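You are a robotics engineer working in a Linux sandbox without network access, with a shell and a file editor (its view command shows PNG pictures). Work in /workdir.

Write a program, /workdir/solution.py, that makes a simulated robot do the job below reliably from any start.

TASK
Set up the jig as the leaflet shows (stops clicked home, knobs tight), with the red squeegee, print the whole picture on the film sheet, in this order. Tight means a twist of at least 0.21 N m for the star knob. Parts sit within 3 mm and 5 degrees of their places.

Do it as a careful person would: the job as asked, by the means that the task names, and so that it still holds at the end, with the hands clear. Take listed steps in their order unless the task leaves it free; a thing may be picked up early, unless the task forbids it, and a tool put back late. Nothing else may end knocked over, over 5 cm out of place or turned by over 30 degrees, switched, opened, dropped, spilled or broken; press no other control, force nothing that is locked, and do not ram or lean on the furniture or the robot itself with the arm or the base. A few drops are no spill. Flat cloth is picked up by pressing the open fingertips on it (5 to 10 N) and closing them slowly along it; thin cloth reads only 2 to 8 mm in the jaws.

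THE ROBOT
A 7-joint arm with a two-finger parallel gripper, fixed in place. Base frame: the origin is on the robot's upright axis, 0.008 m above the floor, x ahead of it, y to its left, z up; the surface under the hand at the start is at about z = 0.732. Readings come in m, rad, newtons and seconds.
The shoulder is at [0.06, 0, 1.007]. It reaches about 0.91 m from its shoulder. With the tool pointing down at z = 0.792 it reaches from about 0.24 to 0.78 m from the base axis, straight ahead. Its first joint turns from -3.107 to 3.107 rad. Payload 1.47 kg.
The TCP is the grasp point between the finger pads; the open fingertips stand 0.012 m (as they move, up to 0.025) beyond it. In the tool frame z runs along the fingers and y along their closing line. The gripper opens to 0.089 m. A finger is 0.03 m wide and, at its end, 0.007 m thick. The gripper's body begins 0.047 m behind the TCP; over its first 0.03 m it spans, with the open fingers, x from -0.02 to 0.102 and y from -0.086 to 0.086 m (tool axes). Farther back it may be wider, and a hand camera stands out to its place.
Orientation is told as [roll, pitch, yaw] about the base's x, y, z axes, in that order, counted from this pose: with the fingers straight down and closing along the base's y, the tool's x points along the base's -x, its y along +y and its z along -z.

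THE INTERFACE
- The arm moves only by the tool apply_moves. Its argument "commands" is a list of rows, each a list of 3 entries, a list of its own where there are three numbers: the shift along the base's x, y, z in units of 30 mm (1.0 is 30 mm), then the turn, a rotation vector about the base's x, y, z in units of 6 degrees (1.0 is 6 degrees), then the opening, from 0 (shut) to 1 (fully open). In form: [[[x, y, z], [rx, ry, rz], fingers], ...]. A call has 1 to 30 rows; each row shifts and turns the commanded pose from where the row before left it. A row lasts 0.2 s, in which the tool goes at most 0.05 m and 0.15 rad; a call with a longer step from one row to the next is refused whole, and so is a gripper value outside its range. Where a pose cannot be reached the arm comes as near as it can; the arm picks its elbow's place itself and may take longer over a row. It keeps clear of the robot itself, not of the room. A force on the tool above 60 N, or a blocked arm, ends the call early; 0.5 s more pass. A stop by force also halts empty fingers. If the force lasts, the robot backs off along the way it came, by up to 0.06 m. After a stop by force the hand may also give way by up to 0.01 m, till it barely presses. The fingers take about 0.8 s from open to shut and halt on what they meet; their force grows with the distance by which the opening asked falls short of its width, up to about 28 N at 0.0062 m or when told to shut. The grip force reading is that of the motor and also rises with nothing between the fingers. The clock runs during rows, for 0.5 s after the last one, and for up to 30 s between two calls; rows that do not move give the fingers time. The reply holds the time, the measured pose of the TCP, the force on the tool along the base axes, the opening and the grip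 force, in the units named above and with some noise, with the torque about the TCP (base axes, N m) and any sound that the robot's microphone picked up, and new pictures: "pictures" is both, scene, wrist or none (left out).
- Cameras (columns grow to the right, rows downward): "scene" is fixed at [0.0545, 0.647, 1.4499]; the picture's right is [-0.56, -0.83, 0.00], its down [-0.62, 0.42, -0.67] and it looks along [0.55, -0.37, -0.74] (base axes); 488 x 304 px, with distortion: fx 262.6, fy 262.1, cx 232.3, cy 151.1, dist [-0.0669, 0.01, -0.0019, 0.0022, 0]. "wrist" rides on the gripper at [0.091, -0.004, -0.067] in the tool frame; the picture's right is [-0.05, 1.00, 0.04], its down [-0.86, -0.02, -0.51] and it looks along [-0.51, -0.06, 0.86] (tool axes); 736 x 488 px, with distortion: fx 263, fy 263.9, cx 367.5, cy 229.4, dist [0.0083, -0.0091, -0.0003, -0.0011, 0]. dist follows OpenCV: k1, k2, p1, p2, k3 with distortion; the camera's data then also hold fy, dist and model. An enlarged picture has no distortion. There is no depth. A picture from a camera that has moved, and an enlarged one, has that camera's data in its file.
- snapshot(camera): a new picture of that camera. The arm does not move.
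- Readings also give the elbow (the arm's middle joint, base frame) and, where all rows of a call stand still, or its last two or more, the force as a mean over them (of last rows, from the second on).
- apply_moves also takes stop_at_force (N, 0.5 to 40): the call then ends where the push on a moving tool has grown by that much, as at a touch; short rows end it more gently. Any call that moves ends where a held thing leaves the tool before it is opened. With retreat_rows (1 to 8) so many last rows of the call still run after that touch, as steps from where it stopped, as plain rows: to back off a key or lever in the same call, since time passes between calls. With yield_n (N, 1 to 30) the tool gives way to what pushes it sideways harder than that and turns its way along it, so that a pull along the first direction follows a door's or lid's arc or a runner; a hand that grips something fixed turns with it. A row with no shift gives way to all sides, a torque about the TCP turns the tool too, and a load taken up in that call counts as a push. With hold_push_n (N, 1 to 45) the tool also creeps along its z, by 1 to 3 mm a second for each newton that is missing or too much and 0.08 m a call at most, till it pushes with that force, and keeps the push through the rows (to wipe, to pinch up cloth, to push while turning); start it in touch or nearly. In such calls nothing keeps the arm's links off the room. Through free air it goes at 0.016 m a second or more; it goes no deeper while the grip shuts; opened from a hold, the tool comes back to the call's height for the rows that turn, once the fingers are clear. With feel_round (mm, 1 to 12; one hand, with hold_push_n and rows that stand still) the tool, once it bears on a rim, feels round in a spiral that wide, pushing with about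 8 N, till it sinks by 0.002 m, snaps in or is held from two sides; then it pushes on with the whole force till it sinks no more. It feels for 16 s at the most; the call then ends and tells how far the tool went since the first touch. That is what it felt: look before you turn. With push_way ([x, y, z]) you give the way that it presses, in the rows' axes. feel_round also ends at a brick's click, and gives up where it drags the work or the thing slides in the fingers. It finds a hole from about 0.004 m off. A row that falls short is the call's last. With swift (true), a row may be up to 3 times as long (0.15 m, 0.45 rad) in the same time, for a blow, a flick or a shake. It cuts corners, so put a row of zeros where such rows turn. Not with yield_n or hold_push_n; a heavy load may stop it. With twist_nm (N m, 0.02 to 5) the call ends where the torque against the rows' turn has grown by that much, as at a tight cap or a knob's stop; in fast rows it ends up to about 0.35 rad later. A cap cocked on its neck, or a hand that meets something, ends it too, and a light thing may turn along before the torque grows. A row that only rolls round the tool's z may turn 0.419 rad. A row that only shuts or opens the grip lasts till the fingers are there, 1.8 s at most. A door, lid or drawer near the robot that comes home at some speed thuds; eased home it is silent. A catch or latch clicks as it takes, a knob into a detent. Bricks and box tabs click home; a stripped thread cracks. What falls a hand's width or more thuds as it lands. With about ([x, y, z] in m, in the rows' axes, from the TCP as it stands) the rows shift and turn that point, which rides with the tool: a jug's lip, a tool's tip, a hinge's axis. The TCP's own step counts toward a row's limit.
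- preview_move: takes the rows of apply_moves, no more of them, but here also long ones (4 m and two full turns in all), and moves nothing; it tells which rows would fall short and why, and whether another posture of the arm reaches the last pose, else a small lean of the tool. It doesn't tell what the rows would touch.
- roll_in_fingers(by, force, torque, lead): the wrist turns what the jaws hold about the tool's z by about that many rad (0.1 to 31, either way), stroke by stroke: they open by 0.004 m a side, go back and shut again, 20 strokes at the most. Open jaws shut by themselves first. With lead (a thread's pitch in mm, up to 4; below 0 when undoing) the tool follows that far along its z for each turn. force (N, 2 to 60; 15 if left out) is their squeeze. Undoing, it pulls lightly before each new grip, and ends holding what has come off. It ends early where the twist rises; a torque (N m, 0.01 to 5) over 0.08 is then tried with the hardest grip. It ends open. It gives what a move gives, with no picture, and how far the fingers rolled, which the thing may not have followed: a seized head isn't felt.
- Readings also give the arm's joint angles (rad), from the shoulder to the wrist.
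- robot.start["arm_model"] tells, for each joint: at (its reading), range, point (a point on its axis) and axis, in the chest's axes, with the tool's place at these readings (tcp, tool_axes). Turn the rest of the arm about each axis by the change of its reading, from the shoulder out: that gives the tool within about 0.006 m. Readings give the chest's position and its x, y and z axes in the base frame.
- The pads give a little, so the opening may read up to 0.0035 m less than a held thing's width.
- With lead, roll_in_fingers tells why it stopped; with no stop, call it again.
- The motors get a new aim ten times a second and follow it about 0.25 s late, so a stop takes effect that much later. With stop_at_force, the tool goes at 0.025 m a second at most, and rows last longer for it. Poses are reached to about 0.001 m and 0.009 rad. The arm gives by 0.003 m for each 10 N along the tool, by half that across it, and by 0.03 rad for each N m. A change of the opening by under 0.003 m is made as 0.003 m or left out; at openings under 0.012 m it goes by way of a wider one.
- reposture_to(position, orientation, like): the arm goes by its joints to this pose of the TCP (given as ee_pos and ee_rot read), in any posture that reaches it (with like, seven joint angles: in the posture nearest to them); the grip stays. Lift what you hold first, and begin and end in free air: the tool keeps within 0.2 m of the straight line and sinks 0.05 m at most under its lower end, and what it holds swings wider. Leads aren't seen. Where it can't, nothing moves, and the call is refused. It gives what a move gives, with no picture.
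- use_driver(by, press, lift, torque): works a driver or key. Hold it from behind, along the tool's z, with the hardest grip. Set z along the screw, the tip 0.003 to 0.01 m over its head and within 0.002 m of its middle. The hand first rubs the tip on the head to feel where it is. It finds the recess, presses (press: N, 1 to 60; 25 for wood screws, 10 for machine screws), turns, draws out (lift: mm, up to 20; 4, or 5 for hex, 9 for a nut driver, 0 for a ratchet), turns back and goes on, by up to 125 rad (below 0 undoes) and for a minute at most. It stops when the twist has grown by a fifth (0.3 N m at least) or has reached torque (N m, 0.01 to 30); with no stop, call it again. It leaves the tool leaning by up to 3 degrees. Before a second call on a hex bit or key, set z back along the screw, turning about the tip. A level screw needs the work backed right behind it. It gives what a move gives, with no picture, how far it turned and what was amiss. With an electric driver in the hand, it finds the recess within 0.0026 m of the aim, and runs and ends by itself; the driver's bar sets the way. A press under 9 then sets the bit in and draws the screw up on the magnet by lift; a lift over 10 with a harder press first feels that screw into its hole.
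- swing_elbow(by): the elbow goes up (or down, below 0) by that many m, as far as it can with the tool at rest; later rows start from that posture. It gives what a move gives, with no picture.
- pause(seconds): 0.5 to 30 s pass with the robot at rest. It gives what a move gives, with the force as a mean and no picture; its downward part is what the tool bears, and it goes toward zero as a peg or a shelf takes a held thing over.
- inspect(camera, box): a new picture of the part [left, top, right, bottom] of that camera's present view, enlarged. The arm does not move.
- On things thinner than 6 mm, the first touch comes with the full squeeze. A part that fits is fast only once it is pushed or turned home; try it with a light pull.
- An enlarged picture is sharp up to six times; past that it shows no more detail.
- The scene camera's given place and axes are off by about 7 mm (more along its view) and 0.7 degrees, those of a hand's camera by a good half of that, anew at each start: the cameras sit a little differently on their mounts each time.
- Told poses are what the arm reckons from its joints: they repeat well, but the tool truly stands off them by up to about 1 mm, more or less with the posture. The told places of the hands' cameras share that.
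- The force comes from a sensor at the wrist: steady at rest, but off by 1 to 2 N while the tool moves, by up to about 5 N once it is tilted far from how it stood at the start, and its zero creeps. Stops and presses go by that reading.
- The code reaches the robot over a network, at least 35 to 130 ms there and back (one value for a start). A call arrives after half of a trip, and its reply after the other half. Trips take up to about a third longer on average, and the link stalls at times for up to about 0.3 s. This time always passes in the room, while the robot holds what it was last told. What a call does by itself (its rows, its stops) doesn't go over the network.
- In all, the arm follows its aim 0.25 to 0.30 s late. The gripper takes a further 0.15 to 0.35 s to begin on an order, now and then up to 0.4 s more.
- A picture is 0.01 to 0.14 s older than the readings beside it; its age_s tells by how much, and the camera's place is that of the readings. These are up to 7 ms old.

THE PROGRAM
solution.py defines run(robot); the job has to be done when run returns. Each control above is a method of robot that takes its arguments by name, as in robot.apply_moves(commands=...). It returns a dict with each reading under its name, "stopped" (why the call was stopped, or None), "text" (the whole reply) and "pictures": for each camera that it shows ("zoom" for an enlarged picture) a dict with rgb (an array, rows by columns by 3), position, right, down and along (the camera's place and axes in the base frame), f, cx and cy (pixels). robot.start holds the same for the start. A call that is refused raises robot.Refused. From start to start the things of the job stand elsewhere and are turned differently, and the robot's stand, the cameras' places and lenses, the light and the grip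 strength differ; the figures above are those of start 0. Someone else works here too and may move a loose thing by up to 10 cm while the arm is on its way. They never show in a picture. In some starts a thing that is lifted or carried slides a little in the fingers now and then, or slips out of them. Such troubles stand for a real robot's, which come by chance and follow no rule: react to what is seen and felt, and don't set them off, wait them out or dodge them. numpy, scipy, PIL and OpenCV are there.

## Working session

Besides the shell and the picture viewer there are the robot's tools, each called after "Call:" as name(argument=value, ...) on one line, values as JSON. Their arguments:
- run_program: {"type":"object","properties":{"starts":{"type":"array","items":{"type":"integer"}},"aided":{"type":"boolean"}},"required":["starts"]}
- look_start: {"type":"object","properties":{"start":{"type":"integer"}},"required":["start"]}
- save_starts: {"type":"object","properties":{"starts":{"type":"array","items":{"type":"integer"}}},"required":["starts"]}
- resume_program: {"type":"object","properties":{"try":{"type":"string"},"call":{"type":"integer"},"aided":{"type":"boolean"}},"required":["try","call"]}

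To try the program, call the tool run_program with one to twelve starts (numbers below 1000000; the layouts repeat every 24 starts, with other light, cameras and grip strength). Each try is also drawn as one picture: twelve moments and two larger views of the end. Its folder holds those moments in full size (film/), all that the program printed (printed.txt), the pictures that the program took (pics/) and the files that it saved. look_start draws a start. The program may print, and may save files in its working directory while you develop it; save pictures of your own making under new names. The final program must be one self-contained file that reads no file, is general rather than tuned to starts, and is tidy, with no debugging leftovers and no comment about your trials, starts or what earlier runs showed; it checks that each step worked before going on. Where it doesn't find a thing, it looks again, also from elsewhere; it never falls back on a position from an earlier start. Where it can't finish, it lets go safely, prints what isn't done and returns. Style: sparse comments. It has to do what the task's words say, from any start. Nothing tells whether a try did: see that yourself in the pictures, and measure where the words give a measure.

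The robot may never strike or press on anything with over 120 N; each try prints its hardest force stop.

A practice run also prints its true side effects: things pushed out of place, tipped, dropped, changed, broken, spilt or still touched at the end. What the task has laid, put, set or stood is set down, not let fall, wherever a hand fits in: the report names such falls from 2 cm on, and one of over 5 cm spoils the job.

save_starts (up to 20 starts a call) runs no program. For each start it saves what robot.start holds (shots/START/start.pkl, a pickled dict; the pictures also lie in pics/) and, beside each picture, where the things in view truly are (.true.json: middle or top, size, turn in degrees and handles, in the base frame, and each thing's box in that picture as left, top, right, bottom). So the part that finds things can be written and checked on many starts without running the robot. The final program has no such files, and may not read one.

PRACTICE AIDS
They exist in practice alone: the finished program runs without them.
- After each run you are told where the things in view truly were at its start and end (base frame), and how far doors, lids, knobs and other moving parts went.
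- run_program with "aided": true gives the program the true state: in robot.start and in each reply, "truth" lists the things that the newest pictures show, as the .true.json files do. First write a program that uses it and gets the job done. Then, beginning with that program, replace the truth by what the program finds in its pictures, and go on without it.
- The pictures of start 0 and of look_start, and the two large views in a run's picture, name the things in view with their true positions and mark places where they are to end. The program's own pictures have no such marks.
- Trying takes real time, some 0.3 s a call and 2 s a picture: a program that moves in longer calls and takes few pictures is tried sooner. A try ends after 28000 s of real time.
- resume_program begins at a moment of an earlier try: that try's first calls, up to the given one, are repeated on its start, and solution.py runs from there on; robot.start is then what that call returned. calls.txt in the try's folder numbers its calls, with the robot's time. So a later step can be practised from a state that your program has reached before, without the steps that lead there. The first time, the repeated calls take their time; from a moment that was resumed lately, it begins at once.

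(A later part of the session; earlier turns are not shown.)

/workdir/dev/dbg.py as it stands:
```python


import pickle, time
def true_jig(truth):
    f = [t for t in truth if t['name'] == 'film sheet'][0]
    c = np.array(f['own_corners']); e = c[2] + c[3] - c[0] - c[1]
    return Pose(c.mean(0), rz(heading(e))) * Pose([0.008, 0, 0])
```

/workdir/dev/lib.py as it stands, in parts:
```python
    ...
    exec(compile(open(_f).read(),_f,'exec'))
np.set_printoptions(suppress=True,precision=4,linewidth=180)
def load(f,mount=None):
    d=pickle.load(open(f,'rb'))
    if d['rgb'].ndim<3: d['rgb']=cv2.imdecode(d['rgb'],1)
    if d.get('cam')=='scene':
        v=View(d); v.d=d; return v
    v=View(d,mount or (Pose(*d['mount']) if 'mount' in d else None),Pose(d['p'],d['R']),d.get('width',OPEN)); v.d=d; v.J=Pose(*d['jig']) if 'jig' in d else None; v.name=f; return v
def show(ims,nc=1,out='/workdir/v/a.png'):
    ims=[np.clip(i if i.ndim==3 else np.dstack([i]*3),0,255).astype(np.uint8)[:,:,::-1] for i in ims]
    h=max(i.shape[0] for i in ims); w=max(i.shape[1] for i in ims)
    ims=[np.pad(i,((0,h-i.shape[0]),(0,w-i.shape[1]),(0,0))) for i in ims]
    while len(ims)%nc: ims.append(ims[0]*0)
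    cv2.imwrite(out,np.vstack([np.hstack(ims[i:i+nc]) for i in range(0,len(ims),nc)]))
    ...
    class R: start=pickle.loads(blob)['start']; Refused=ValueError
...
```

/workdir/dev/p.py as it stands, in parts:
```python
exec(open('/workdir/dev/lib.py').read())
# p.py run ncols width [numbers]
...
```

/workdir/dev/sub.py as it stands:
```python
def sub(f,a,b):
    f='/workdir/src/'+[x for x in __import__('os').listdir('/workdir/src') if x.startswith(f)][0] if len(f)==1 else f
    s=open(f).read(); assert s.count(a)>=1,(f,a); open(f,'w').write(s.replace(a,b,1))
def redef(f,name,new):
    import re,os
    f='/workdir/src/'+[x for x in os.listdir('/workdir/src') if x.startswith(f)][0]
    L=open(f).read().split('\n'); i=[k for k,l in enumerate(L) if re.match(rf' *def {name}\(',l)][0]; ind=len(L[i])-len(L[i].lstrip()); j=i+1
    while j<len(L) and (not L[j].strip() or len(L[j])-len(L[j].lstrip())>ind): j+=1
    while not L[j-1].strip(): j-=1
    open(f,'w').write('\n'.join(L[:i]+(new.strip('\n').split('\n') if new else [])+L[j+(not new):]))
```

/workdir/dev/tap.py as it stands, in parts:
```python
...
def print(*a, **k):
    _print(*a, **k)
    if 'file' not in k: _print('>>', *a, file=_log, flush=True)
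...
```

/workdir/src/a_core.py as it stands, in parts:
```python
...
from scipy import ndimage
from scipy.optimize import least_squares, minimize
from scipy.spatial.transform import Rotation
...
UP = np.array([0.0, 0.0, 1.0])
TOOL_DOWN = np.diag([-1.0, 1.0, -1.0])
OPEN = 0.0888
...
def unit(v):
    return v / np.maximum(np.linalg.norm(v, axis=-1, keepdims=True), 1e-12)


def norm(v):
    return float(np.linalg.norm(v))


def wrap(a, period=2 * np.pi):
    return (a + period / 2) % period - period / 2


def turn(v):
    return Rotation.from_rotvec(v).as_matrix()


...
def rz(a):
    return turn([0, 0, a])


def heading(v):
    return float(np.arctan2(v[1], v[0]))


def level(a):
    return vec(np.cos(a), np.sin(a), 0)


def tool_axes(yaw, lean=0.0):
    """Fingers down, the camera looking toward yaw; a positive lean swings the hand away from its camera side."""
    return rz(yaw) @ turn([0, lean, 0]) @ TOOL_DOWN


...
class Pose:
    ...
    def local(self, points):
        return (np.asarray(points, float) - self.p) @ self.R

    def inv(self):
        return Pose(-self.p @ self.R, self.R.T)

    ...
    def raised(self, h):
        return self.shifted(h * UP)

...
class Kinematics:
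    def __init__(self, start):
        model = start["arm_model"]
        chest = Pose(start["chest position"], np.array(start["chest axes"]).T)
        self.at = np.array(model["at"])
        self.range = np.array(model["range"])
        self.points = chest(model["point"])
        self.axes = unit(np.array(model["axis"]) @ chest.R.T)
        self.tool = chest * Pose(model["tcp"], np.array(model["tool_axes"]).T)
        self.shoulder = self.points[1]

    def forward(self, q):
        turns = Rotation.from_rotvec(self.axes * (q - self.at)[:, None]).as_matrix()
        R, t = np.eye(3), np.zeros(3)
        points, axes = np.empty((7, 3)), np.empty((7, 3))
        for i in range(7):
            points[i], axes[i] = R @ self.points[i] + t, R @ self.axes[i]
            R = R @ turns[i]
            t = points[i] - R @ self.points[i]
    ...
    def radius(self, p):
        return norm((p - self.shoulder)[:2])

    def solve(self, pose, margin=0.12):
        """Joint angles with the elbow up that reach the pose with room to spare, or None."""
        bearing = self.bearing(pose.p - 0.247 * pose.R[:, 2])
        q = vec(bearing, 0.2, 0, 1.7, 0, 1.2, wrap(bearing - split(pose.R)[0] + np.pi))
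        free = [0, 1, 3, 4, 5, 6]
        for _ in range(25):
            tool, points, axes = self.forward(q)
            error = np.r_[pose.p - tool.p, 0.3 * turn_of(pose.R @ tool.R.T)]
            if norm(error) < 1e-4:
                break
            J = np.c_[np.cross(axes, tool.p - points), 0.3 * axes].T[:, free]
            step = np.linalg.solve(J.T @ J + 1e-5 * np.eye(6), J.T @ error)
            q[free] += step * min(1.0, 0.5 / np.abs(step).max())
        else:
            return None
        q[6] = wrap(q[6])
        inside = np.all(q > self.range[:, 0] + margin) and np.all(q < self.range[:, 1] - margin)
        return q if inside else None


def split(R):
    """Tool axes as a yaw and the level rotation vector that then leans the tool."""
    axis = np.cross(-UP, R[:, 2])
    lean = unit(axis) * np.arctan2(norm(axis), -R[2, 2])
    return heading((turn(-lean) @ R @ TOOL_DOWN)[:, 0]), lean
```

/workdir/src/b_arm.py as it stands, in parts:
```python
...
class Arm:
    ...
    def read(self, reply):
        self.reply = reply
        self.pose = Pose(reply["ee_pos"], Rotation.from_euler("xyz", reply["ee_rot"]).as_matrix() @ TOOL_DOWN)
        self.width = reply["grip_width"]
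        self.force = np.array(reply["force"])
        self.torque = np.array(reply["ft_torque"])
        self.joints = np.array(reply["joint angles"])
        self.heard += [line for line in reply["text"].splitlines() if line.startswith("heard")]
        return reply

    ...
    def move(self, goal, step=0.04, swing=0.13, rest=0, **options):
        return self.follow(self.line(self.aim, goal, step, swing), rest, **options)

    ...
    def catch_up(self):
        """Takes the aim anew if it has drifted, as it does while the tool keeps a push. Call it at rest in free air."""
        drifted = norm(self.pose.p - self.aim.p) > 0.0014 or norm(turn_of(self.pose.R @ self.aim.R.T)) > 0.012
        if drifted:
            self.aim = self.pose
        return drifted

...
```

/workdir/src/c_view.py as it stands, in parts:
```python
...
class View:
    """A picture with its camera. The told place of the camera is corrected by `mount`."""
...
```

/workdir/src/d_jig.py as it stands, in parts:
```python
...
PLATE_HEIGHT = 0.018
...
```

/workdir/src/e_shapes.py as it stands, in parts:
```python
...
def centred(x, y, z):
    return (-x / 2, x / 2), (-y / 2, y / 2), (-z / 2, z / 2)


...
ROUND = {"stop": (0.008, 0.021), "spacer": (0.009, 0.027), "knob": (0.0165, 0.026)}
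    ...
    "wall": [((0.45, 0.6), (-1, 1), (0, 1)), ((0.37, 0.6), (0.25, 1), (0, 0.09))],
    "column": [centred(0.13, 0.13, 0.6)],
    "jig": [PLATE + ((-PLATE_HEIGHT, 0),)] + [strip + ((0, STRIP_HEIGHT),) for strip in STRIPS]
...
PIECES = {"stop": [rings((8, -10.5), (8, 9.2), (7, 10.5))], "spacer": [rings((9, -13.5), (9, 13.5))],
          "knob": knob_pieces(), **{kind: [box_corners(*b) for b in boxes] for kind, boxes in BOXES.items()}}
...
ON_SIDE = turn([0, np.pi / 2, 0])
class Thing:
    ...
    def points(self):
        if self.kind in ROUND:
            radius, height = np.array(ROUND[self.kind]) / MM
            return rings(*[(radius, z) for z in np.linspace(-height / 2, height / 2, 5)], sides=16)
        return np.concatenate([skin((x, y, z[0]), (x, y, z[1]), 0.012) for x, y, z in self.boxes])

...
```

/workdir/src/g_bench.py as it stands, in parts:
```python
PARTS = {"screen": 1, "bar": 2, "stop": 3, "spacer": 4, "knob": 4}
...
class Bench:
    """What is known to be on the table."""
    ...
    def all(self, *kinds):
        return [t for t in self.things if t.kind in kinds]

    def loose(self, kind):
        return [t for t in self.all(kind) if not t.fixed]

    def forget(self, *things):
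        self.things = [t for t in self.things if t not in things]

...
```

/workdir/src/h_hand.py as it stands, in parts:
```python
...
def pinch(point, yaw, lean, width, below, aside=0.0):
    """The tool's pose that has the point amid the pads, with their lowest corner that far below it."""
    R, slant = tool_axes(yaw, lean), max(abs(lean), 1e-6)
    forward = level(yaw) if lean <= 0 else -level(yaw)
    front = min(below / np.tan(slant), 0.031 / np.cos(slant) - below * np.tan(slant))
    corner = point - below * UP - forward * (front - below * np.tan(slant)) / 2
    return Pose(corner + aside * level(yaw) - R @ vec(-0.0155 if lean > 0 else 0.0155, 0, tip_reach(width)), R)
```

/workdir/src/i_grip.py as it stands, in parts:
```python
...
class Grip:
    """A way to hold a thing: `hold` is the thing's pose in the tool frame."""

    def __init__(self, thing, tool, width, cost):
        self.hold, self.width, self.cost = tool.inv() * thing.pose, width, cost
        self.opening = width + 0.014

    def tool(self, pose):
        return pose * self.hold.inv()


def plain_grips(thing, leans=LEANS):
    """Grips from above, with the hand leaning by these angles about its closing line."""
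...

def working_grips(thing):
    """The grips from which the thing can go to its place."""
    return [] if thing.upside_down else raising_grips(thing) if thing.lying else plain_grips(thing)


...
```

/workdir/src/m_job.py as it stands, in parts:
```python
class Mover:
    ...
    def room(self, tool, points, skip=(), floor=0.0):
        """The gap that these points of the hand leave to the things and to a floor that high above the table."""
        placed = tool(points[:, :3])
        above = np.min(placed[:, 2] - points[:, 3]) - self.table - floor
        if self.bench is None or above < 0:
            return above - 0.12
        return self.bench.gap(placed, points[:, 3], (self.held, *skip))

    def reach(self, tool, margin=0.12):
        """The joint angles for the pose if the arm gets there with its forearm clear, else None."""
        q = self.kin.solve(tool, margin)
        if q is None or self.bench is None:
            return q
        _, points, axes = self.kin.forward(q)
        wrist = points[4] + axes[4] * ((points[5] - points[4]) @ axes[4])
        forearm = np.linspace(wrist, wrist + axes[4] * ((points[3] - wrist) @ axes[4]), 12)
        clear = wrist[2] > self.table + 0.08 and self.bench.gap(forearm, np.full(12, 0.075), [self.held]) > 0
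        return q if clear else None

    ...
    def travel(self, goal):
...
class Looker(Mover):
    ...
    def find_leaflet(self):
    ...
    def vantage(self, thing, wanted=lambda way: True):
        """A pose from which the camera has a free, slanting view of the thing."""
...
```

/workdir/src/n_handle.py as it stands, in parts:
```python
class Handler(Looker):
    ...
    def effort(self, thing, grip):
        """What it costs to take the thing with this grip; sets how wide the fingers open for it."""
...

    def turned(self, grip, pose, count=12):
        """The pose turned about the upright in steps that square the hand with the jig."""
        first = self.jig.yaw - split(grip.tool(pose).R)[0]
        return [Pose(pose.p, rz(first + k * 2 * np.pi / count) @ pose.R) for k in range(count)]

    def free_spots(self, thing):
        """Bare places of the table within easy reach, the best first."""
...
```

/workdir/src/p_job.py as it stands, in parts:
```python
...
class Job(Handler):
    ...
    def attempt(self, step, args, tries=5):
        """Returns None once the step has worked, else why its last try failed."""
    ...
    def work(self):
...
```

Call:
run_program(starts=[0,1,2], aided=true)

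```text
start 0: the program ran to its end; ended at 155 s after 89 calls; force stops 0; side effects: none; picture: runs/020_start0/film.png
truly, at the start (base frame, m): teal printing screen middle [0.483, 0.517, 0.745], turned 56.0 degrees; brass spacer middle [0.624, -0.059, 0.746], turned 92.0 degrees; brass spacer middle [0.466, -0.109, 0.746], turned -10.0 degrees; brass spacer middle [0.508, -0.131, 0.746], turned 160.0 degrees; brass spacer middle [0.651, -0.326, 0.746], turned 72.0 degrees; clamp bar middle [0.465, -0.247, 0.737], turned -82.0 degrees; clamp bar middle [0.487, -0.328, 0.737], turned -73.0 degrees; register stop middle [0.601, -0.192, 0.74], turned -80.0 degrees; register stop middle [0.58, -0.079, 0.74], turned 170.0 degrees; star knob middle [0.418, -0.199, 0.745], turned 90.0 degrees; star knob middle [0.415, -0.074, 0.745], turned -97.0 degrees; star knob middle [0.392, -0.115, 0.745], turned 98.0 degrees; star knob middle [0.649, -0.411, 0.745], turned -14.0 degrees; red squeegee middle [0.667, -0.146, 0.789], turned -86.0 degrees; film sheet middle [0.492, 0.141, 0.75], its own corners [[0.375, 0.218, 0.75], [0.389, 0.048, 0.75], [0.608, 0.065, 0.75], [0.595, 0.235, 0.75]], 100% lying open
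truly, at the end (base frame, m): teal printing screen middle [0.483, 0.517, 0.745], turned 56.0 degrees; brass spacer middle [0.624, -0.059, 0.746], turned 92.0 degrees; brass spacer middle [0.466, -0.109, 0.746], turned -10.0 degrees; brass spacer middle [0.508, -0.131, 0.746], turned 160.0 degrees; brass spacer middle [0.651, -0.326, 0.746], turned 72.0 degrees; clamp bar middle [0.465, -0.247, 0.737], turned -82.0 degrees; clamp bar middle [0.487, -0.328, 0.737], turned -73.0 degrees; register stop middle [0.601, -0.192, 0.74], turned -80.0 degrees; register stop middle [0.58, -0.079, 0.74], turned 170.0 degrees; register stop middle [0.698, 0.045, 0.74], turned 89.0 degrees; star knob middle [0.418, -0.199, 0.745], turned 90.0 degrees; star knob middle [0.415, -0.074, 0.745], turned -97.0 degrees; star knob middle [0.392, -0.115, 0.745], turned 98.0 degrees; star knob middle [0.649, -0.411, 0.745], turned -14.0 degrees; red squeegee middle [0.667, -0.146, 0.789], turned -86.0 degrees; film sheet middle [0.492, 0.141, 0.75], its own corners [[0.375, 0.218, 0.75], [0.389, 0.048, 0.75], [0.608, 0.065, 0.75], [0.595, 0.235, 0.75]], 100% lying open
Not done (the leaflet is not to be seen): look over the table, stop 1, stop 2, stop 3, screen, spacer 1, spacer 2, spacer 3, spacer 4, bar 1, bar 2, knob 1, tighten knob 1, knob 2, tighten knob 2, knob 3, tighten knob 3, knob 4, tighten knob 4, print

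start 1: the program ran to its end; ended at 155 s after 90 calls; force stops 0; side effects: none; picture: runs/020_start1/film.png
truly, at the start (base frame, m): teal printing screen middle [0.556, 0.544, 0.762], turned -3.0 degrees; brass spacer middle [0.552, -0.195, 0.763], turned -121.0 degrees; brass spacer middle [0.482, -0.368, 0.763], turned -81.0 degrees; brass spacer middle [0.685, -0.064, 0.763], turned 177.0 degrees; brass spacer middle [0.52, -0.097, 0.763], turned 80.0 degrees; clamp bar middle [0.782, -0.122, 0.754], turned -176.0 degrees; clamp bar middle [0.681, -0.347, 0.754], turned 75.0 degrees; register stop middle [0.447, -0.116, 0.758], turned -34.0 degrees; register stop middle [0.63, -0.118, 0.758], turned 166.0 degrees; register stop middle [0.589, -0.128, 0.758], turned 38.0 degrees; star knob middle [0.626, -0.406, 0.763], turned 105.0 degrees; star knob middle [0.454, -0.181, 0.763], turned -128.0 degrees; star knob middle [0.614, -0.192, 0.763], turned 169.0 degrees; star knob middle [0.679, -0.154, 0.763], turned -23.0 degrees; red squeegee middle [0.734, -0.168, 0.807], turned -88.0 degrees; film sheet middle [0.569, 0.126, 0.768], its own corners [[0.456, 0.206, 0.768], [0.463, 0.036, 0.768], [0.683, 0.045, 0.768], [0.676, 0.215, 0.768]], 100% lying open
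truly, at the end (base frame, m): teal printing screen middle [0.556, 0.544, 0.762], turned -3.0 degrees; brass spacer middle [0.552, -0.195, 0.763], turned -121.0 degrees; brass spacer middle [0.482, -0.368, 0.763], turned -81.0 degrees; brass spacer middle [0.685, -0.064, 0.763], turned 177.0 degrees; brass spacer middle [0.52, -0.097, 0.763], turned 80.0 degrees; clamp bar middle [0.782, -0.122, 0.754], turned -176.0 degrees; clamp bar middle [0.681, -0.347, 0.754], turned 75.0 degrees; register stop middle [0.447, -0.116, 0.758], turned -34.0 degrees; register stop middle [0.63, -0.118, 0.758], turned 166.0 degrees; register stop middle [0.589, -0.128, 0.758], turned 38.0 degrees; star knob middle [0.626, -0.406, 0.763], turned 105.0 degrees; star knob middle [0.454, -0.181, 0.763], turned -128.0 degrees; star knob middle [0.614, -0.192, 0.763], turned 169.0 degrees; star knob middle [0.679, -0.154, 0.763], turned -23.0 degrees; red squeegee middle [0.734, -0.168, 0.807], turned -88.0 degrees; film sheet middle [0.569, 0.126, 0.768], its own corners [[0.456, 0.206, 0.768], [0.463, 0.036, 0.768], [0.683, 0.045, 0.768], [0.676, 0.215, 0.768]], 100% lying open
Not done (the leaflet is not to be seen): look over the table, stop 1, stop 2, stop 3, screen, spacer 1, spacer 2, spacer 3, spacer 4, bar 1, bar 2, knob 1, tighten knob 1, knob 2, tighten knob 2, knob 3, tighten knob 3, knob 4, tighten knob 4, print

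start 2: the program ran to its end; ended at 160 s after 89 calls; force stops 0; side effects: none; picture: runs/020_start2/film.png
truly, at the start (base frame, m): teal printing screen middle [0.537, 0.339, 0.751], turned 39.0 degrees; brass spacer middle [0.492, -0.337, 0.752], turned -46.0 degrees; brass spacer middle [0.381, -0.273, 0.752], turned 173.0 degrees; brass spacer middle [0.656, -0.199, 0.752], turned -76.0 degrees; brass spacer middle [0.727, -0.367, 0.752], turned -156.0 degrees; clamp bar middle [0.383, -0.445, 0.743], turned -102.0 degrees; clamp bar middle [0.33, -0.59, 0.743], turned -149.0 degrees; register stop middle [0.452, -0.288, 0.746], turned 80.0 degrees; register stop middle [0.63, -0.278, 0.746], turned -53.0 degrees; register stop middle [0.343, -0.356, 0.746], turned -103.0 degrees; star knob middle [0.314, -0.302, 0.751], turned 97.0 degrees; star knob middle [0.506, -0.283, 0.751], turned 164.0 degrees; star knob middle [0.293, -0.237, 0.751], turned -121.0 degrees; star knob middle [0.683, -0.422, 0.751], turned -139.0 degrees; red squeegee middle [0.562, -0.377, 0.795], turned -95.0 degrees; film sheet middle [0.436, -0.065, 0.757], its own corners [[0.333, 0.029, 0.756], [0.319, -0.14, 0.757], [0.538, -0.159, 0.756], [0.553, 0.01, 0.757]], 100% lying open
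truly, at the end (base frame, m): teal printing screen middle [0.537, 0.339, 0.751], turned 39.0 degrees; brass spacer middle [0.492, -0.337, 0.752], turned -46.0 degrees; brass spacer middle [0.381, -0.273, 0.752], turned 173.0 degrees; brass spacer middle [0.656, -0.199, 0.752], turned -76.0 degrees; brass spacer middle [0.727, -0.367, 0.752], turned -156.0 degrees; clamp bar middle [0.383, -0.445, 0.743], turned -102.0 degrees; clamp bar middle [0.33, -0.59, 0.743], turned -149.0 degrees; register stop middle [0.452, -0.288, 0.746], turned 80.0 degrees; register stop middle [0.63, -0.278, 0.746], turned -53.0 degrees; register stop middle [0.343, -0.356, 0.746], turned -103.0 degrees; star knob middle [0.314, -0.302, 0.751], turned 97.0 degrees; star knob middle [0.506, -0.283, 0.751], turned 164.0 degrees; star knob middle [0.293, -0.237, 0.751], turned -121.0 degrees; star knob middle [0.683, -0.422, 0.751], turned -139.0 degrees; red squeegee middle [0.562, -0.377, 0.795], turned -95.0 degrees; film sheet middle [0.436, -0.065, 0.757], its own corners [[0.333, 0.029, 0.756], [0.319, -0.14, 0.757], [0.538, -0.159, 0.756], [0.553, 0.01, 0.757]], 100% lying open
Not done (the leaflet is not to be seen): look over the table, stop 1, stop 2, stop 3, screen, spacer 1, spacer 2, spacer 3, spacer 4, bar 1, bar 2, knob 1, tighten knob 1, knob 2, tighten knob 2, knob 3, tighten knob 3, knob 4, tighten knob 4, print
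```

```bash
cd /workdir && grep -v PIC runs/020_start0/log.txt | head -14 | cut -c1-200
```

```text
STEP 0 look over the table
1 7s survey/find_jig/look_down/hover/travel  command=30 p [ 467.9  119.3 1018.4] r [-0.045, 0.435, -2.941] F [-0.4 -0.1 -0.3] T [ 0.01 -0.09 -0.01] w88.8 g0.0 q [ 0.2 -0.5  0.1  2.5  0.1  0.7 -0. ]
2 8s survey/find_jig/look_down/hover/travel  command=3 p [ 466.   128.9 1016.8] r [0.002, 0.452, -2.822] F [-0.5 -0.2 -0.3] T [ 0.03 -0.09  0.  ] w88.8 g0.0 q [ 0.2 -0.5  0.1  2.5  0.1  0.7 -0.1] mean
3 10s survey/find_jig/look_down/hover/travel  command=2 p [ 465.7  130.3 1019.1] r [0.002, 0.452, -2.822] F [-0.5 -0.3 -0.5] T [ 0.03 -0.11  0.01] w88.8 g0.1 q [ 0.2 -0.5  0.1  2.5  0.1  0.7 -0.1]
5 14s survey/find_jig/calibrate/travel  command=17 p [515.3 200.6 907.8] r [-0.004, 0.0, 2.065] F [-0.1  0.1 -0.1] T [-0.02 -0.01  0.  ] w88.8 g0.0 q [ 0.1  0.2  0.3  2.  -0.1  1.   1.5] mean force: [
7 17s survey/find_jig/calibrate/travel  command=11 p [561.2 124.6 908.2] r [-0.002, -0.003, 0.967] F [0.  0.  0.1] T [ 0.    0.   -0.01] w88.8 g0.1 q [ 0.1  0.2  0.2  2.  -0.   1.   2.4] mean force: [
8 18s survey/find_jig/calibrate/travel  command=2 p [560.9 123.5 905.8] r [-0.002, -0.002, 0.967] F [-0.2  0.1  0.2] T [-0.03 -0.02  0.  ] w88.8 g0.0 q [ 0.1  0.2  0.2  2.  -0.   1.   2.4]
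10 23s survey/find_jig/calibrate/travel  command=22 p [529.  151.6 926.8] r [-0.002, -0.202, -2.913] F [0.  0.  0.3] T [-0.01  0.    0.  ] w88.8 g0.0 q [-0.1  0.3  0.5  1.8 -0.1  1.3  0.2] mean force:
12 27s survey/find_jig/calibrate/travel  command=16 p [523.5 100.9 906.7] r [-0.004, -0.002, -1.416] F [-0.1  0.1  0. ] T [-0.02 -0.01 -0.01] w88.8 g0.1 q [-0.3  0.1  0.6  2.1 -0.1  0.9 -1.5] mean for
14 30s survey/find_jig/calibrate/travel  command=11 p [546.9 183.  906.6] r [0.0, 0.0, -0.312] F [-0.1  0.1  0.1] T [-0.04 -0.02  0.  ] w88.8 g0.1 q [-0.3  0.3  0.7  1.9 -0.2  1.  -2.3] mean force: [-
jig 0.983782369866597 [0.4997 0.1423 0.75  ] 0.07983985299479526 [-0.     -0.0005  0.0798] [ 0.0049  0.001  -0.0034] [-0.0045  0.0037 -0.0039]
FAILED survey the leaflet is not to be seen
18 32s let_go/jaws  command=1 p [ 50.3  36.6 156.5] r [0.0, 0.0, -0.314] F [-0.2  0.4  0.1] T [-0.08 -0.03 -0.01] w88.8 g0.2 q [-0.3  0.3  0.7  1.9 -0.2  1.  -2.3] mean force: [-0.22, 0.07, 0.02]
19 33s let_go/rise  command=3 p [ 50.3  36.6 156.5] r [0.0, 0.0, -0.314] F [-0.1  0.1  0.2] T [-0.03 -0.02  0.  ] w88.8 g0.1 q [-0.3  0.3  0.7  1.9 -0.2  1.  -2.3] mean force: [-0.22, 0.09, 0.05]
```

```bash
cd /workdir && python3 - <<'E'
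exec(open('dev/sub.py').read())
sub('e','[centred(0.13, 0.13, 0.6)]','[((-0.065, 0.065), (-0.065, 0.065), (-0.4, 0.05))]')
sub('m','np.full(12, 0.075), [self.held])','np.full(12, 0.075), skip)')
sub('m','        clear = wrist[2]','        skip = [self.held, *self.bench.all("column")]\n        clear = wrist[2]')
sub('b','> 0.0014 or','> 0.0018 or')
E
cat > dev/dry.py <<'E'
exec(open('/workdir/dev/lib.py').read())
import time, traceback
LOG=[]
def log(*a): LOG.append(' '.join(map(str,a)))
off_truth=way_truth=snap=save_state=lambda *a:''
class Fake:
    Refused=KeyError
    def __init__(s,start): s.start=start; s.kin=Kinematics(start); s.pose=Pose(start['ee_pos'],Rotation.from_euler('xyz',start['ee_rot']).as_matrix()@TOOL_DOWN); s.q=np.array(start['joint angles']); s.t=0; s.block=0; s.w=OPEN; s.bad=0
    def rep(s,stopped=None): return {'ee_pos':s.pose.p,'ee_rot':Rotation.from_matrix(s.pose.R@TOOL_DOWN).as_euler('xyz'),'grip_width':s.w,'force':[0,0,0],'ft_torque':[0,0,0],'joint angles':s.q,'text':'heard: snap','stopped':stopped}
    def apply_moves(s,commands,**o):
        for d,r,g in commands:
            assert norm(d)*.03<=.05 and norm(np.radians(r)*6)<=.42
            s.pose=Pose(s.pose.p+np.array(d)*.03,turn(np.radians(r)*6)@s.pose.R); s.w=max(g*OPEN,s.block)
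        q=s.kin.solve(s.pose,0.0); s.t+=.2*len(commands)+.6
        if q is not None: s.q=q
        else: s.bad+=1
        return s.rep()
    def roll_in_fingers(s,**o): return s.rep('the torque asked')
def layout(n):
    T=[]
    for f in glob.glob(f'/workdir/shots/{n}/pics/*.true.json'):
        d=json.load(open(f)); d=d if isinstance(d,list) else d.get('things',d)
        T+=[t for t in d if not any(norm(np.array(t['centre'])-u['centre'])<.002 for u in T)]
    return T
class Dry(Job):
    def survey(s):
        T=s.T; J=s.jig=true_jig(T); s.table=J.p[2]-PLATE_HEIGHT; B=s.bench=Bench(J,s.kin.shoulder); B.update=lambda v:None; B.find_squeegee=lambda v:None
        for t in T:
            k=t['name'].split()[-1]; y=np.radians(t.get('yaw',0)); c=t['centre']
            if k in PIECES and k!='leaflet':
                h={'stop':.008,'spacer':.0135,'knob':.013,'bar':.0045,'screen':.0125,'squeegee':.057}[k]
                B.things.append(Thing(k,Pose([c[0],c[1],s.table+h],rz(y)@ON_SIDE if k=='stop' else rz(y+np.pi/2))))
                if k=='squeegee': B.things.append(Thing('holder',B.things[-1].pose.raised(-.057)))
        B.things.append(Thing('leaflet',B.top*Pose([.29,-.02,0],turn([0,-np.pi/3,0])),size=1.1))
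        for k,n in PARTS.items():
            while len(B.all(k))<n:
                o=B.all(k)[0]; t=Thing(k,o.pose); t.pose=Pose(s.free_spots(t)[0]+(o.pose.p[2]-s.table)*UP,o.pose.R); B.things.append(t)
        s.prepare()
    def prepare(s): pass
    def look(s): return None
    def zoom(s,*a): return None
    def fit(s,t,*a,**k): return Thing(t.kind,t.pose),None
    def find_hole(s,stop): s.arm.opening=OPEN; s.travel(s.vantage(stop, lambda way: abs(way @ stop.pose.R[:, 2]) > 0.47)); stop.way_known=True
    def take(s,t,g):
        s.robot.block=g.width; log('take',t.kind,round(g.cost,2)); s.notes.append(t.kind[:2]+(f'{g.cost:.1f}' if g.cost else '')); Job.take(s,t,g)
    def release(s,*a): t=Job.release(s,*a); s.robot.block=0; return t
    def press(s,*a): Job.press(s,*a); return 0
    def make_room(s,t,*a): s.notes.append('MR'); Job.make_room(s,t,*a)
    def slip_on(s,tool,slack): s.arm.move(tool)
Arm.height_over=lambda s,p:0
def dry(n,cls=Dry):
    LOG.clear(); t0=time.time(); r=Fake(pickle.load(open(f'/workdir/shots/{n}/start.pkl','rb'))); w=cls(r); w.T=layout(n); w.notes=[]
    g=globals(); P=print; g['print']=lambda *a: a[0].startswith('Not') and P(a[0])
    try: w.work()
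    except Exception: traceback.print_exc()
    del g['print']
    print(n,f'{r.t:.0f}s cpu{time.time()-t0:.0f} bad{r.bad}',' '.join(w.notes),*{l for l in LOG if 'FAILED' in l},flush=True); return w
if __name__=='__main__':
    for n in sys.argv[1:]: dry(n)
E
ls shots | tr '\n' ' '; python3 dev/dry.py 0 1
```

```text
0 1 10 1010 11 12 13 14 15 16 17 18 19 2 20 21 22 23 24 25 3 4 48 49 5 5003 6 7 8 9 0 464s cpu33 bad0 MR st0.6 st0.2 st0.2 st0.3 sc0.5 sp0.2 sp0.2 sp0.2 sp0.2 ba ba kn kn kn kn sq
Not done (no way to take the bar):
1 337s cpu130 bad0 MR st st0.3 MR st0.4 st MR st st0.2 sc0.5 sp0.2 sp0.5 sp0.2 sp0.2 MR ba MR MR MR MR MR FAILED lay_bar no way to take the bar
```

```bash
cd /workdir && python3 - <<'E'
exec(open('dev/sub.py').read())
sub('dev/dry.py',"        B.things.append(Thing('leaflet',B.top*Pose([.29,-.02,0],turn([0,-np.pi/3,0])),size=1.1))\n","        B.find_leaflet(View(s.robot.start['pictures']['scene'])); s.notes.append(str((B.top.local(B.all('leaflet')[0].pose.p)[:2]).round(2)) if B.all('leaflet') else 'noleaf')\n")
sub('dev/dry.py',"    def prepare(s): pass\n","    def prepare(s): pass\n    def attempt(s,step,args,tries=2): return Job.attempt(s,step,args,2)\n")
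E
export OMP_NUM_THREADS=1 OPENBLAS_NUM_THREADS=1; (python3 dev/dry.py $(seq 0 2 23) > /tmp/d0 2>&1 &); timeout 560 python3 dev/dry.py $(seq 1 2 23) > /tmp/d1 2>&1; sleep 15; cat /tmp/d0 /tmp/d1 | grep -v ^Not
```

```text
0 464s cpu32 bad0 [ 0.3  -0.12] MR st0.6 st0.2 st0.2 st0.3 sc0.5 sp0.2 sp0.2 sp0.2 sp0.2 ba ba kn kn kn kn sq
2 471s cpu32 bad0 [0.3  0.02] st MR st0.6 st st0.3 sc sp0.2 sp0.2 sp0.2 sp0.5 ba ba kn kn kn kn0.2 sq
4 251s cpu246 bad0 [ 0.31 -0.05] MR st0.8 st st st0.2 sc sp0.2 sp0.2 MR sp0.2 MR MR FAILED fit_spacer no way to take the spacer
6 536s cpu36 bad0 [ 0.31 -0.07] MR st0.1 st0.2 MR st0.3 st MR st st sc sp0.2 sp0.7 sp0.2 sp0.2 ba ba kn0.5 kn kn kn sq
8 119s cpu123 bad0 [ 0.29 -0.05] st0.2 MR MR st0.6 st MR MR FAILED fit_stop no way to take the stop
10 140s cpu77 bad0 [ 0.26 -0.06] MR st st MR st st MR MR FAILED fit_stop no way to take the stop
1 326s cpu77 bad0 noleaf MR st st0.3 MR st0.4 st MR st st0.2 sc0.5 sp0.2 sp0.5 sp0.2 sp0.2 MR ba MR MR FAILED lay_bar no way to take the bar
3 126s cpu120 bad0 [0.35 0.02] MR st0.2 MR st0.8 st0.2 MR MR FAILED fit_stop no way to take the stop
5 19s cpu85 bad0 noleaf MR MR FAILED fit_stop no way to take the stop
7 406s cpu76 bad0 [0.34 0.08] st0.2 MR st0.8 st0.2 st sc0.8 sp0.5 sp0.5 sp0.2 sp0.2 ba ba0.2 kn0.2 kn kn MR MR FAILED set_knob no way to take the knob
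9 466s cpu37 bad0 noleaf st MR st0.5 st0.2 st sc sp0.2 sp0.2 sp0.2 sp0.2 ba ba kn kn kn0.2 kn sq
11 430s cpu40 bad0 [ 0.31 -0.06] MR st0.6 st0.2 st st0.2 sc sp0.2 sp0.5 sp0.2 sp0.2 ba ba kn kn kn kn sq
13 449s cpu34 bad0 [ 0.32 -0.06] st0.2 st0.2 st sc sp0.2 sp0.2 sp0.2 sp0.2 ba ba kn kn kn kn sq
15 434s cpu32 bad0 [0.29 0.11] st0.2 st0.3 st0.3 sc sp0.2 sp0.2 sp0.2 sp0.2 ba ba kn kn0.2 kn kn sq
17 476s cpu40 bad0 [ 0.37 -0.  ] MR st st st0.3 MR st st sc0.2 sp0.2 sp0.2 sp0.2 sp0.2 ba ba kn kn kn kn sq
19 207s cpu10 bad0 noleaf st0.3 st FAILED fit_stop no stop is to be seen
```

```bash
cd /workdir && pkill -f dry.py; cat > dev/feas.py <<'E'
__name__='x'; exec(open('/workdir/dev/dry.py').read())
ims=[]
for n in sys.argv[1:]:
    r=Fake(pickle.load(open(f'/workdir/shots/{n}/start.pkl','rb'))); w=Dry(r); w.T=layout(n); w.notes=[]; w.survey(); B=w.bench; allt=list(B.things); bad=[]
    for k in ('stop','screen','spacer','bar','knob'):
        while True:
            ok=[t for t in B.loose(k) if any(w.effort(t,g)<3 for g in sorted(plain_grips(t),key=lambda g:g.cost))]
            if not ok: break
            B.forget(*ok)
        for t in B.loose(k):
            bad.append(t); gs=plain_grips(t); R=[(round(w.room(g.tool(t.pose),w.hand.points(g.width+.007),[t])*1000,1),w.reach(g.tool(t.pose)) is not None,round(g.cost,2)) for g in gs]
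            print(n,k,(B.top.local(t.pose.p)[:2]).round(3),'radius',round(w.kin.radius(t.pose.p),3),'best room',max(R),'reachable',max([x for x in R if x[1]],default=None),w.notes)
            B.forget(t)
    if bad:
        im=np.full((330,380,3),230,np.uint8)
        for t in allt:
            if t.kind in('wall',): continue
            for pc in t.pieces:
                q=B.top.local(t.pose(pc)); px=np.c_[(0.15-q[:,1])*480,(0.45-q[:,0])*480].astype(np.int32)
                cv2.polylines(im,[cv2.convexHull(px)],True,(255,0,255) if t in bad else {'stop':(255,0,0),'bar':(0,0,255),'spacer':(200,150,0)}.get(t.kind,(0,0,0)),2 if t in bad else 1)
        cv2.putText(im,n,(3,14),0,.5,(0,0,0),1); ims.append(im)
if ims: show(ims,4)
E
export OMP_NUM_THREADS=1; timeout 570 python3 dev/feas.py $(seq 0 23)
```

```text
1 bar [ 0.194 -0.256] radius 0.732 best room (np.float64(-14.4), False, 1.68) reachable (np.float64(-15.2), True, 1.3) ['noleaf']
3 stop [ 0.102 -0.25 ] radius 0.595 best room (np.float64(-0.2), True, 0.65) reachable (np.float64(-0.2), True, 0.65) ['[0.35 0.02]']
4 spacer [ 0.204 -0.333] radius 0.747 best room (np.float64(11.7), False, 0.5) reachable (np.float64(-6.5), True, 0.45) ['[ 0.31 -0.05]']
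4 knob [ 0.216 -0.283] radius 0.744 best room (np.float64(18.1), False, 0.5) reachable (np.float64(-7.6), True, 0.25) ['[ 0.31 -0.05]']
5 stop [-0.016 -0.186] radius 0.483 best room (np.float64(0.2), True, 1.07) reachable (np.float64(0.2), True, 1.07) ['noleaf']
5 stop [-0.139 -0.177] radius 0.361 best room (np.float64(-2.7), True, 0.8) reachable (np.float64(-2.7), True, 0.8) ['noleaf']
5 stop [ 0.201 -0.295] radius 0.721 best room (np.float64(15.6), False, 0.52) reachable (np.float64(1.7), True, 0) ['noleaf']
7 knob [ 0.227 -0.39 ] radius 0.801 best room (30.0, False, 0.25) reachable (np.float64(-15.8), True, 0.5) ['[0.34 0.08]']
8 stop [ 0.105 -0.271] radius 0.646 best room (np.float64(1.4), True, 0.77) reachable (np.float64(1.4), True, 0.77) ['[ 0.29 -0.05]']
8 knob [ 0.209 -0.265] radius 0.741 best room (np.float64(13.8), False, 0.5) reachable (np.float64(-8.3), True, 0.25) ['[ 0.29 -0.05]']
10 stop [ 0.099 -0.37 ] radius 0.615 best room (np.float64(-1.3), True, 1.38) reachable (np.float64(-1.3), True, 1.38) ['[ 0.26 -0.06]']
12 stop [-0.17   0.055] radius 0.277 best room (np.float64(1.3), False, 1.07) reachable (np.float64(-1.5), True, 1.07) ['[0.26 0.08]']
18 stop [ 0.2   -0.244] radius 0.679 best room (np.float64(12.3), False, 1.38) reachable (np.float64(-2.0), True, 0.57) ['noleaf']
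19 stop [ 0.222 -0.276] radius 0.745 best room (30.0, False, 0.77) reachable (np.float64(-6.3), True, 0.52) ['noleaf']
19 knob [ 0.071 -0.176] radius 0.569 best room (np.float64(1.2), True, 0.5) reachable (np.float64(1.2), True, 0.5) ['noleaf']
19 knob [ 0.179 -0.41 ] radius 0.763 best room (np.float64(10.1), False, 0.25) reachable (np.float64(-11.5), True, 0.25) ['noleaf']
```

View /workdir/v/a.png

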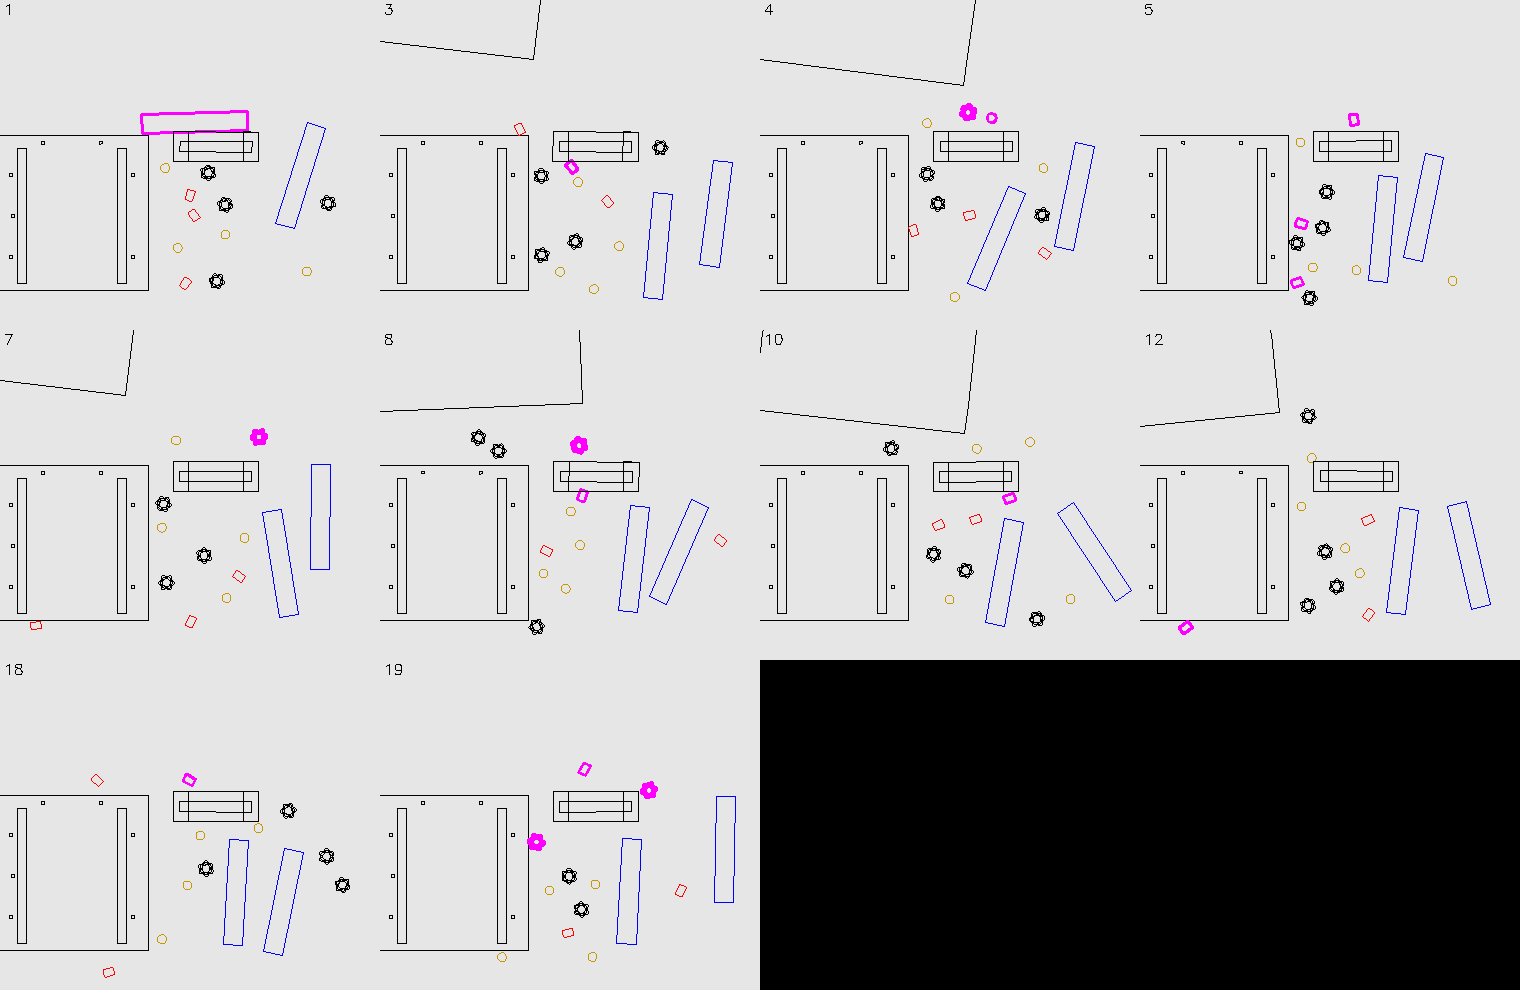

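```bash
cd /workdir && python3 - <<'E'
exec(open('dev/sub.py').read())
sub('a','import least_squares, minimize','import differential_evolution, least_squares, minimize')
sub('i','''    def __init__(self, thing, tool, width, cost):
        self.hold, self.width, self.cost = tool.inv() * thing.pose, width, cost
''','''    def __init__(self, thing, tool, width, cost, rough=False):
        self.hold, self.width, self.cost, self.rough = tool.inv() * thing.pose, width, cost, rough
''')
sub('i','''def working_grips''','''def rough_grip(thing, yaw, lean, tilt, aside, depth):
    """A grip askew, good only for getting a part out of a tight place; the last three run from -1 to 1."""
    point = thing.pose.p
    if thing.kind == "bar":
        yaw -= wrap(yaw - thing.pose.yaw, np.pi)
        below, sideways, along = 0.003, 0.0, 0.095 * aside
    else:
        radius, height = ROUND[thing.kind]
        sideways, along = 0.25 * tilt, 0.012 * aside
        below = radius - 0.003 + 0.0015 * depth if thing.lying else 0.007 + 0.002 * depth
        point = point if thing.lying else point + (height / 2 - 0.004) * UP
    width = np.ptp(thing.pose(thing.corners) @ level(yaw + np.pi / 2))
    tool = Pose(point, turn(sideways * level(yaw))) * pinch(np.zeros(3), yaw, lean, width, below, along)
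    askew = abs(np.sin(2 * (yaw - heading(thing.pose.R[:, 2])))) if thing.lying else 0.0
    return Grip(thing, tool, width, 0.3 * (abs(lean) + tilt ** 2 + aside ** 2 + askew) + 0.1 * (1 - depth), True)


def working_grips''')
sub('n','''    def turned(self''','''    def tight_grip(self, thing):
        """The rough grip that leaves the hand most room."""
        def badness(x):
            grip = rough_grip(thing, *x)
            tool = grip.tool(thing.pose)
            room = self.room(tool, self.hand.points(grip.width + 0.007), [thing])
            return grip.cost + 300 * max(0.0, 0.005 - room) + 1000 * max(0.0, 0.0025 - room) + 300 * self.kin.overreach(tool, 0.012)

        bounds = [(-np.pi, np.pi), (-0.8, 0.9)] + [(-1, 1)] * 3
        for seed in range(4):
            grip = rough_grip(thing, *differential_evolution(badness, bounds, maxiter=30, popsize=10, polish=False,
                                                             seed=seed + 4 * thing.failures).x)
            if self.effort(thing, grip) < np.inf:
                return grip
        return None

    def turned(self''')
sub('a','''    def solve(self''','''    def overreach(self, pose, margin):
        """By how much the wrist would be farther from the shoulder than the stretched arm has it, less the margin."""
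        flange = pose.p - self.hand_length * pose.R[:, 2] - self.shoulder
        out = level(heading(flange))
        wrist = flange - self.wrist_offset * unit(out - (out @ pose.R[:, 2]) * pose.R[:, 2])
        return max(0.0, norm(wrist) - self.length + margin)

    def solve(self''')
sub('a','''        self.shoulder = self.points[1]
''','''        self.shoulder = self.points[1]
        wrist = self.wrist(self.points, self.axes)
        self.length = sum(norm(np.cross(end - self.points[3], self.axes[3])) for end in (self.shoulder, wrist))
        self.hand_length, self.wrist_offset = -self.tool.local(wrist)[2], norm(self.tool.local(wrist)[:2])

    @staticmethod
    def wrist(points, axes):
        return points[4] + axes[4] * ((points[5] - points[4]) @ axes[4])
''')
sub('m','points[4] + axes[4] * ((points[5] - points[4]) @ axes[4])','self.kin.wrist(points, axes)')
sub('m','''            return above - 0.12
''','''            return above - (0.0 if self.bench else 0.12)
''')
sub('dev/feas.py',"bad.append(t); gs","t0=time.time(); g=w.tight_grip(t); print(n,k,(B.top.local(t.pose.p)[:2]).round(3),round(time.time()-t0),g and (round(g.cost,2),round(g.width,3),round(1000*w.room(g.tool(t.pose),w.hand.points(g.width+.007),[t]),1),split(g.tool(t.pose).R),g.hold.p,w.reach(g.tool(t.pose))[[3,5]])); B.forget(t); continue; gs")
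sub('dev/lib.py',"linewidth=180)","linewidth=180,legacy='1.25')")
E
python3 - <<'E'
exec(open('/workdir/dev/lib.py').read())
k=Kinematics(pickle.load(open('/workdir/shots/0/start.pkl','rb'))); print(k.length,k.hand_length,k.wrist_offset,k.range.T)
for lean in (0,.3,.6):
  for r in np.arange(.7,.9,.002):
    P=Pose(k.shoulder+[r,0,-.25],tool_axes(np.pi,lean))
    if k.solve(P) is None: print(lean,r,k.overreach(P,.05)-.05,q); break
    q=k.solve(P)
E
export OMP_NUM_THREADS=1; timeout 570 python3 dev/feas.py 1 3 4 5 7 8 10 12 18 19
```

```text
0.6487782717010199 0.2467947799999999 0.07595656476594108 [[-3.0543 -2.0246 -3.0543 -0.0524 -3.0543 -1.6581 -3.0543]
 [ 3.0543  2.0595  3.0543  3.1591  3.0543  3.1067  3.0543]]
0 0.726 0.0012730655994618312 [ 0.0001  1.3453  0.      0.4981 -0.0001  1.2981  0.    ]
0.3 0.794 0.0007610043135579669 [ 0.0001  1.3822  0.      0.5255 -0.0001  0.9338  0.    ]
0.6 0.8460000000000001 0.0013297756634199631 [ 0.0001  1.4821  0.      0.4914 -0.0001  0.5681  0.    ]
1 bar [ 0.194 -0.256] 4 (0.26, 0.04, 5.7, (-1.5009831567151233, array([-0.2451, -0.0171,  0.    ])), array([-0.0636, -0.    ,  0.0406]), array([0.7821, 1.1865]))
3 stop [ 0.102 -0.25 ] 7 (0.63, 0.021, 5.1, (-1.9387813301485597, array([ 0.5607, -0.2849,  0.    ])), array([-0.0033,  0.    ,  0.0272]), array([2.033 , 0.3568]))
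4 spacer [ 0.204 -0.333] 5 (0.2, 0.018, 5.0, (-2.272323022317069, array([ 0.0517, -0.1242,  0.    ])), array([-0.0018, -0.0006,  0.03  ]), array([0.7868, 1.0451]))
4 knob [ 0.216 -0.283] 3 (0.12, 0.031, 5.0, (0.8321359404162275, array([ 0.1334, -0.1146,  0.    ])), array([-0.0026, -0.    ,  0.0284]), array([1.    , 0.9007]))
5 stop [-0.016 -0.186] 6 (0.8, 0.016, 3.8, (2.2733179315186685, array([-0.7806, -0.3012,  0.    ])), array([-0.0088, -0.    ,  0.0266]), array([1.6974, 1.3332]))
5 stop [-0.139 -0.177] 20 None
5 stop [ 0.201 -0.295] 4 (0.18, 0.018, 2.6, (0.8912880706976766, array([-0.0311, -0.1038,  0.    ])), array([-0.0034,  0.    ,  0.0195]), array([0.9583, 1.0157]))
7 knob [ 0.227 -0.39 ] 3 (0.71, 0.032, 2.2, (-2.4290078604304832, array([ 0.5328, -0.2711,  0.    ])), array([-0.022 ,  0.0019,  0.0242]), array([0.5956, 0.8646]))
8 stop [ 0.105 -0.271] 7 (0.54, 0.017, 5.0, (-2.704599037986501, array([ 0.386 , -0.4437,  0.    ])), array([-0.0048, -0.    ,  0.0262]), array([1.8922, 0.1807]))
8 knob [ 0.209 -0.265] 3 (0.18, 0.031, 5.0, (-2.3660756229876045, array([ 0.0688, -0.0889,  0.    ])), array([-0.0009, -0.0001,  0.0291]), array([0.7953, 1.0905]))
10 stop [ 0.099 -0.37 ] 4 (0.87, 0.026, 7.9, (0.5346714592275577, array([ 0.2126, -0.0075,  0.    ])), array([-0.0118,  0.    ,  0.0236]), array([1.7249, 0.7201]))
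12 stop [-0.17   0.055] 6 (0.44, 0.026, 5.0, (0.08441279849589448, array([-0.0504,  0.3556,  0.    ])), array([-0.0106, -0.    ,  0.0198]), array([2.653 , 0.8241]))
18 stop [ 0.2   -0.244] 4 (0.28, 0.021, 5.1, (-2.774351648871864, array([-0.0825,  0.0562,  0.    ])), array([-0.0076, -0.    ,  0.0221]), array([0.7954, 1.2719]))
19 stop [ 0.222 -0.276] 4 (0.77, 0.024, 6.5, (-0.32328183512004044, array([-0.2953, -0.3169,  0.    ])), array([0.0163, 0.    , 0.0188]), array([0.7729, 1.0313]))
19 knob [ 0.071 -0.176] 5 (0.06, 0.031, 5.2, (-0.8784153023186482, array([ 0.0075, -0.0134,  0.    ])), array([ 0.0051, -0.0001,  0.0247]), array([1.8319, 0.7177]))
19 knob [ 0.179 -0.41 ] 3 (0.53, 0.032, 5.1, (2.160503803512407, array([ 0.1602, -0.1903,  0.    ])), array([-0.005 ,  0.0022,  0.0283]), array([0.7976, 0.9588]))
```

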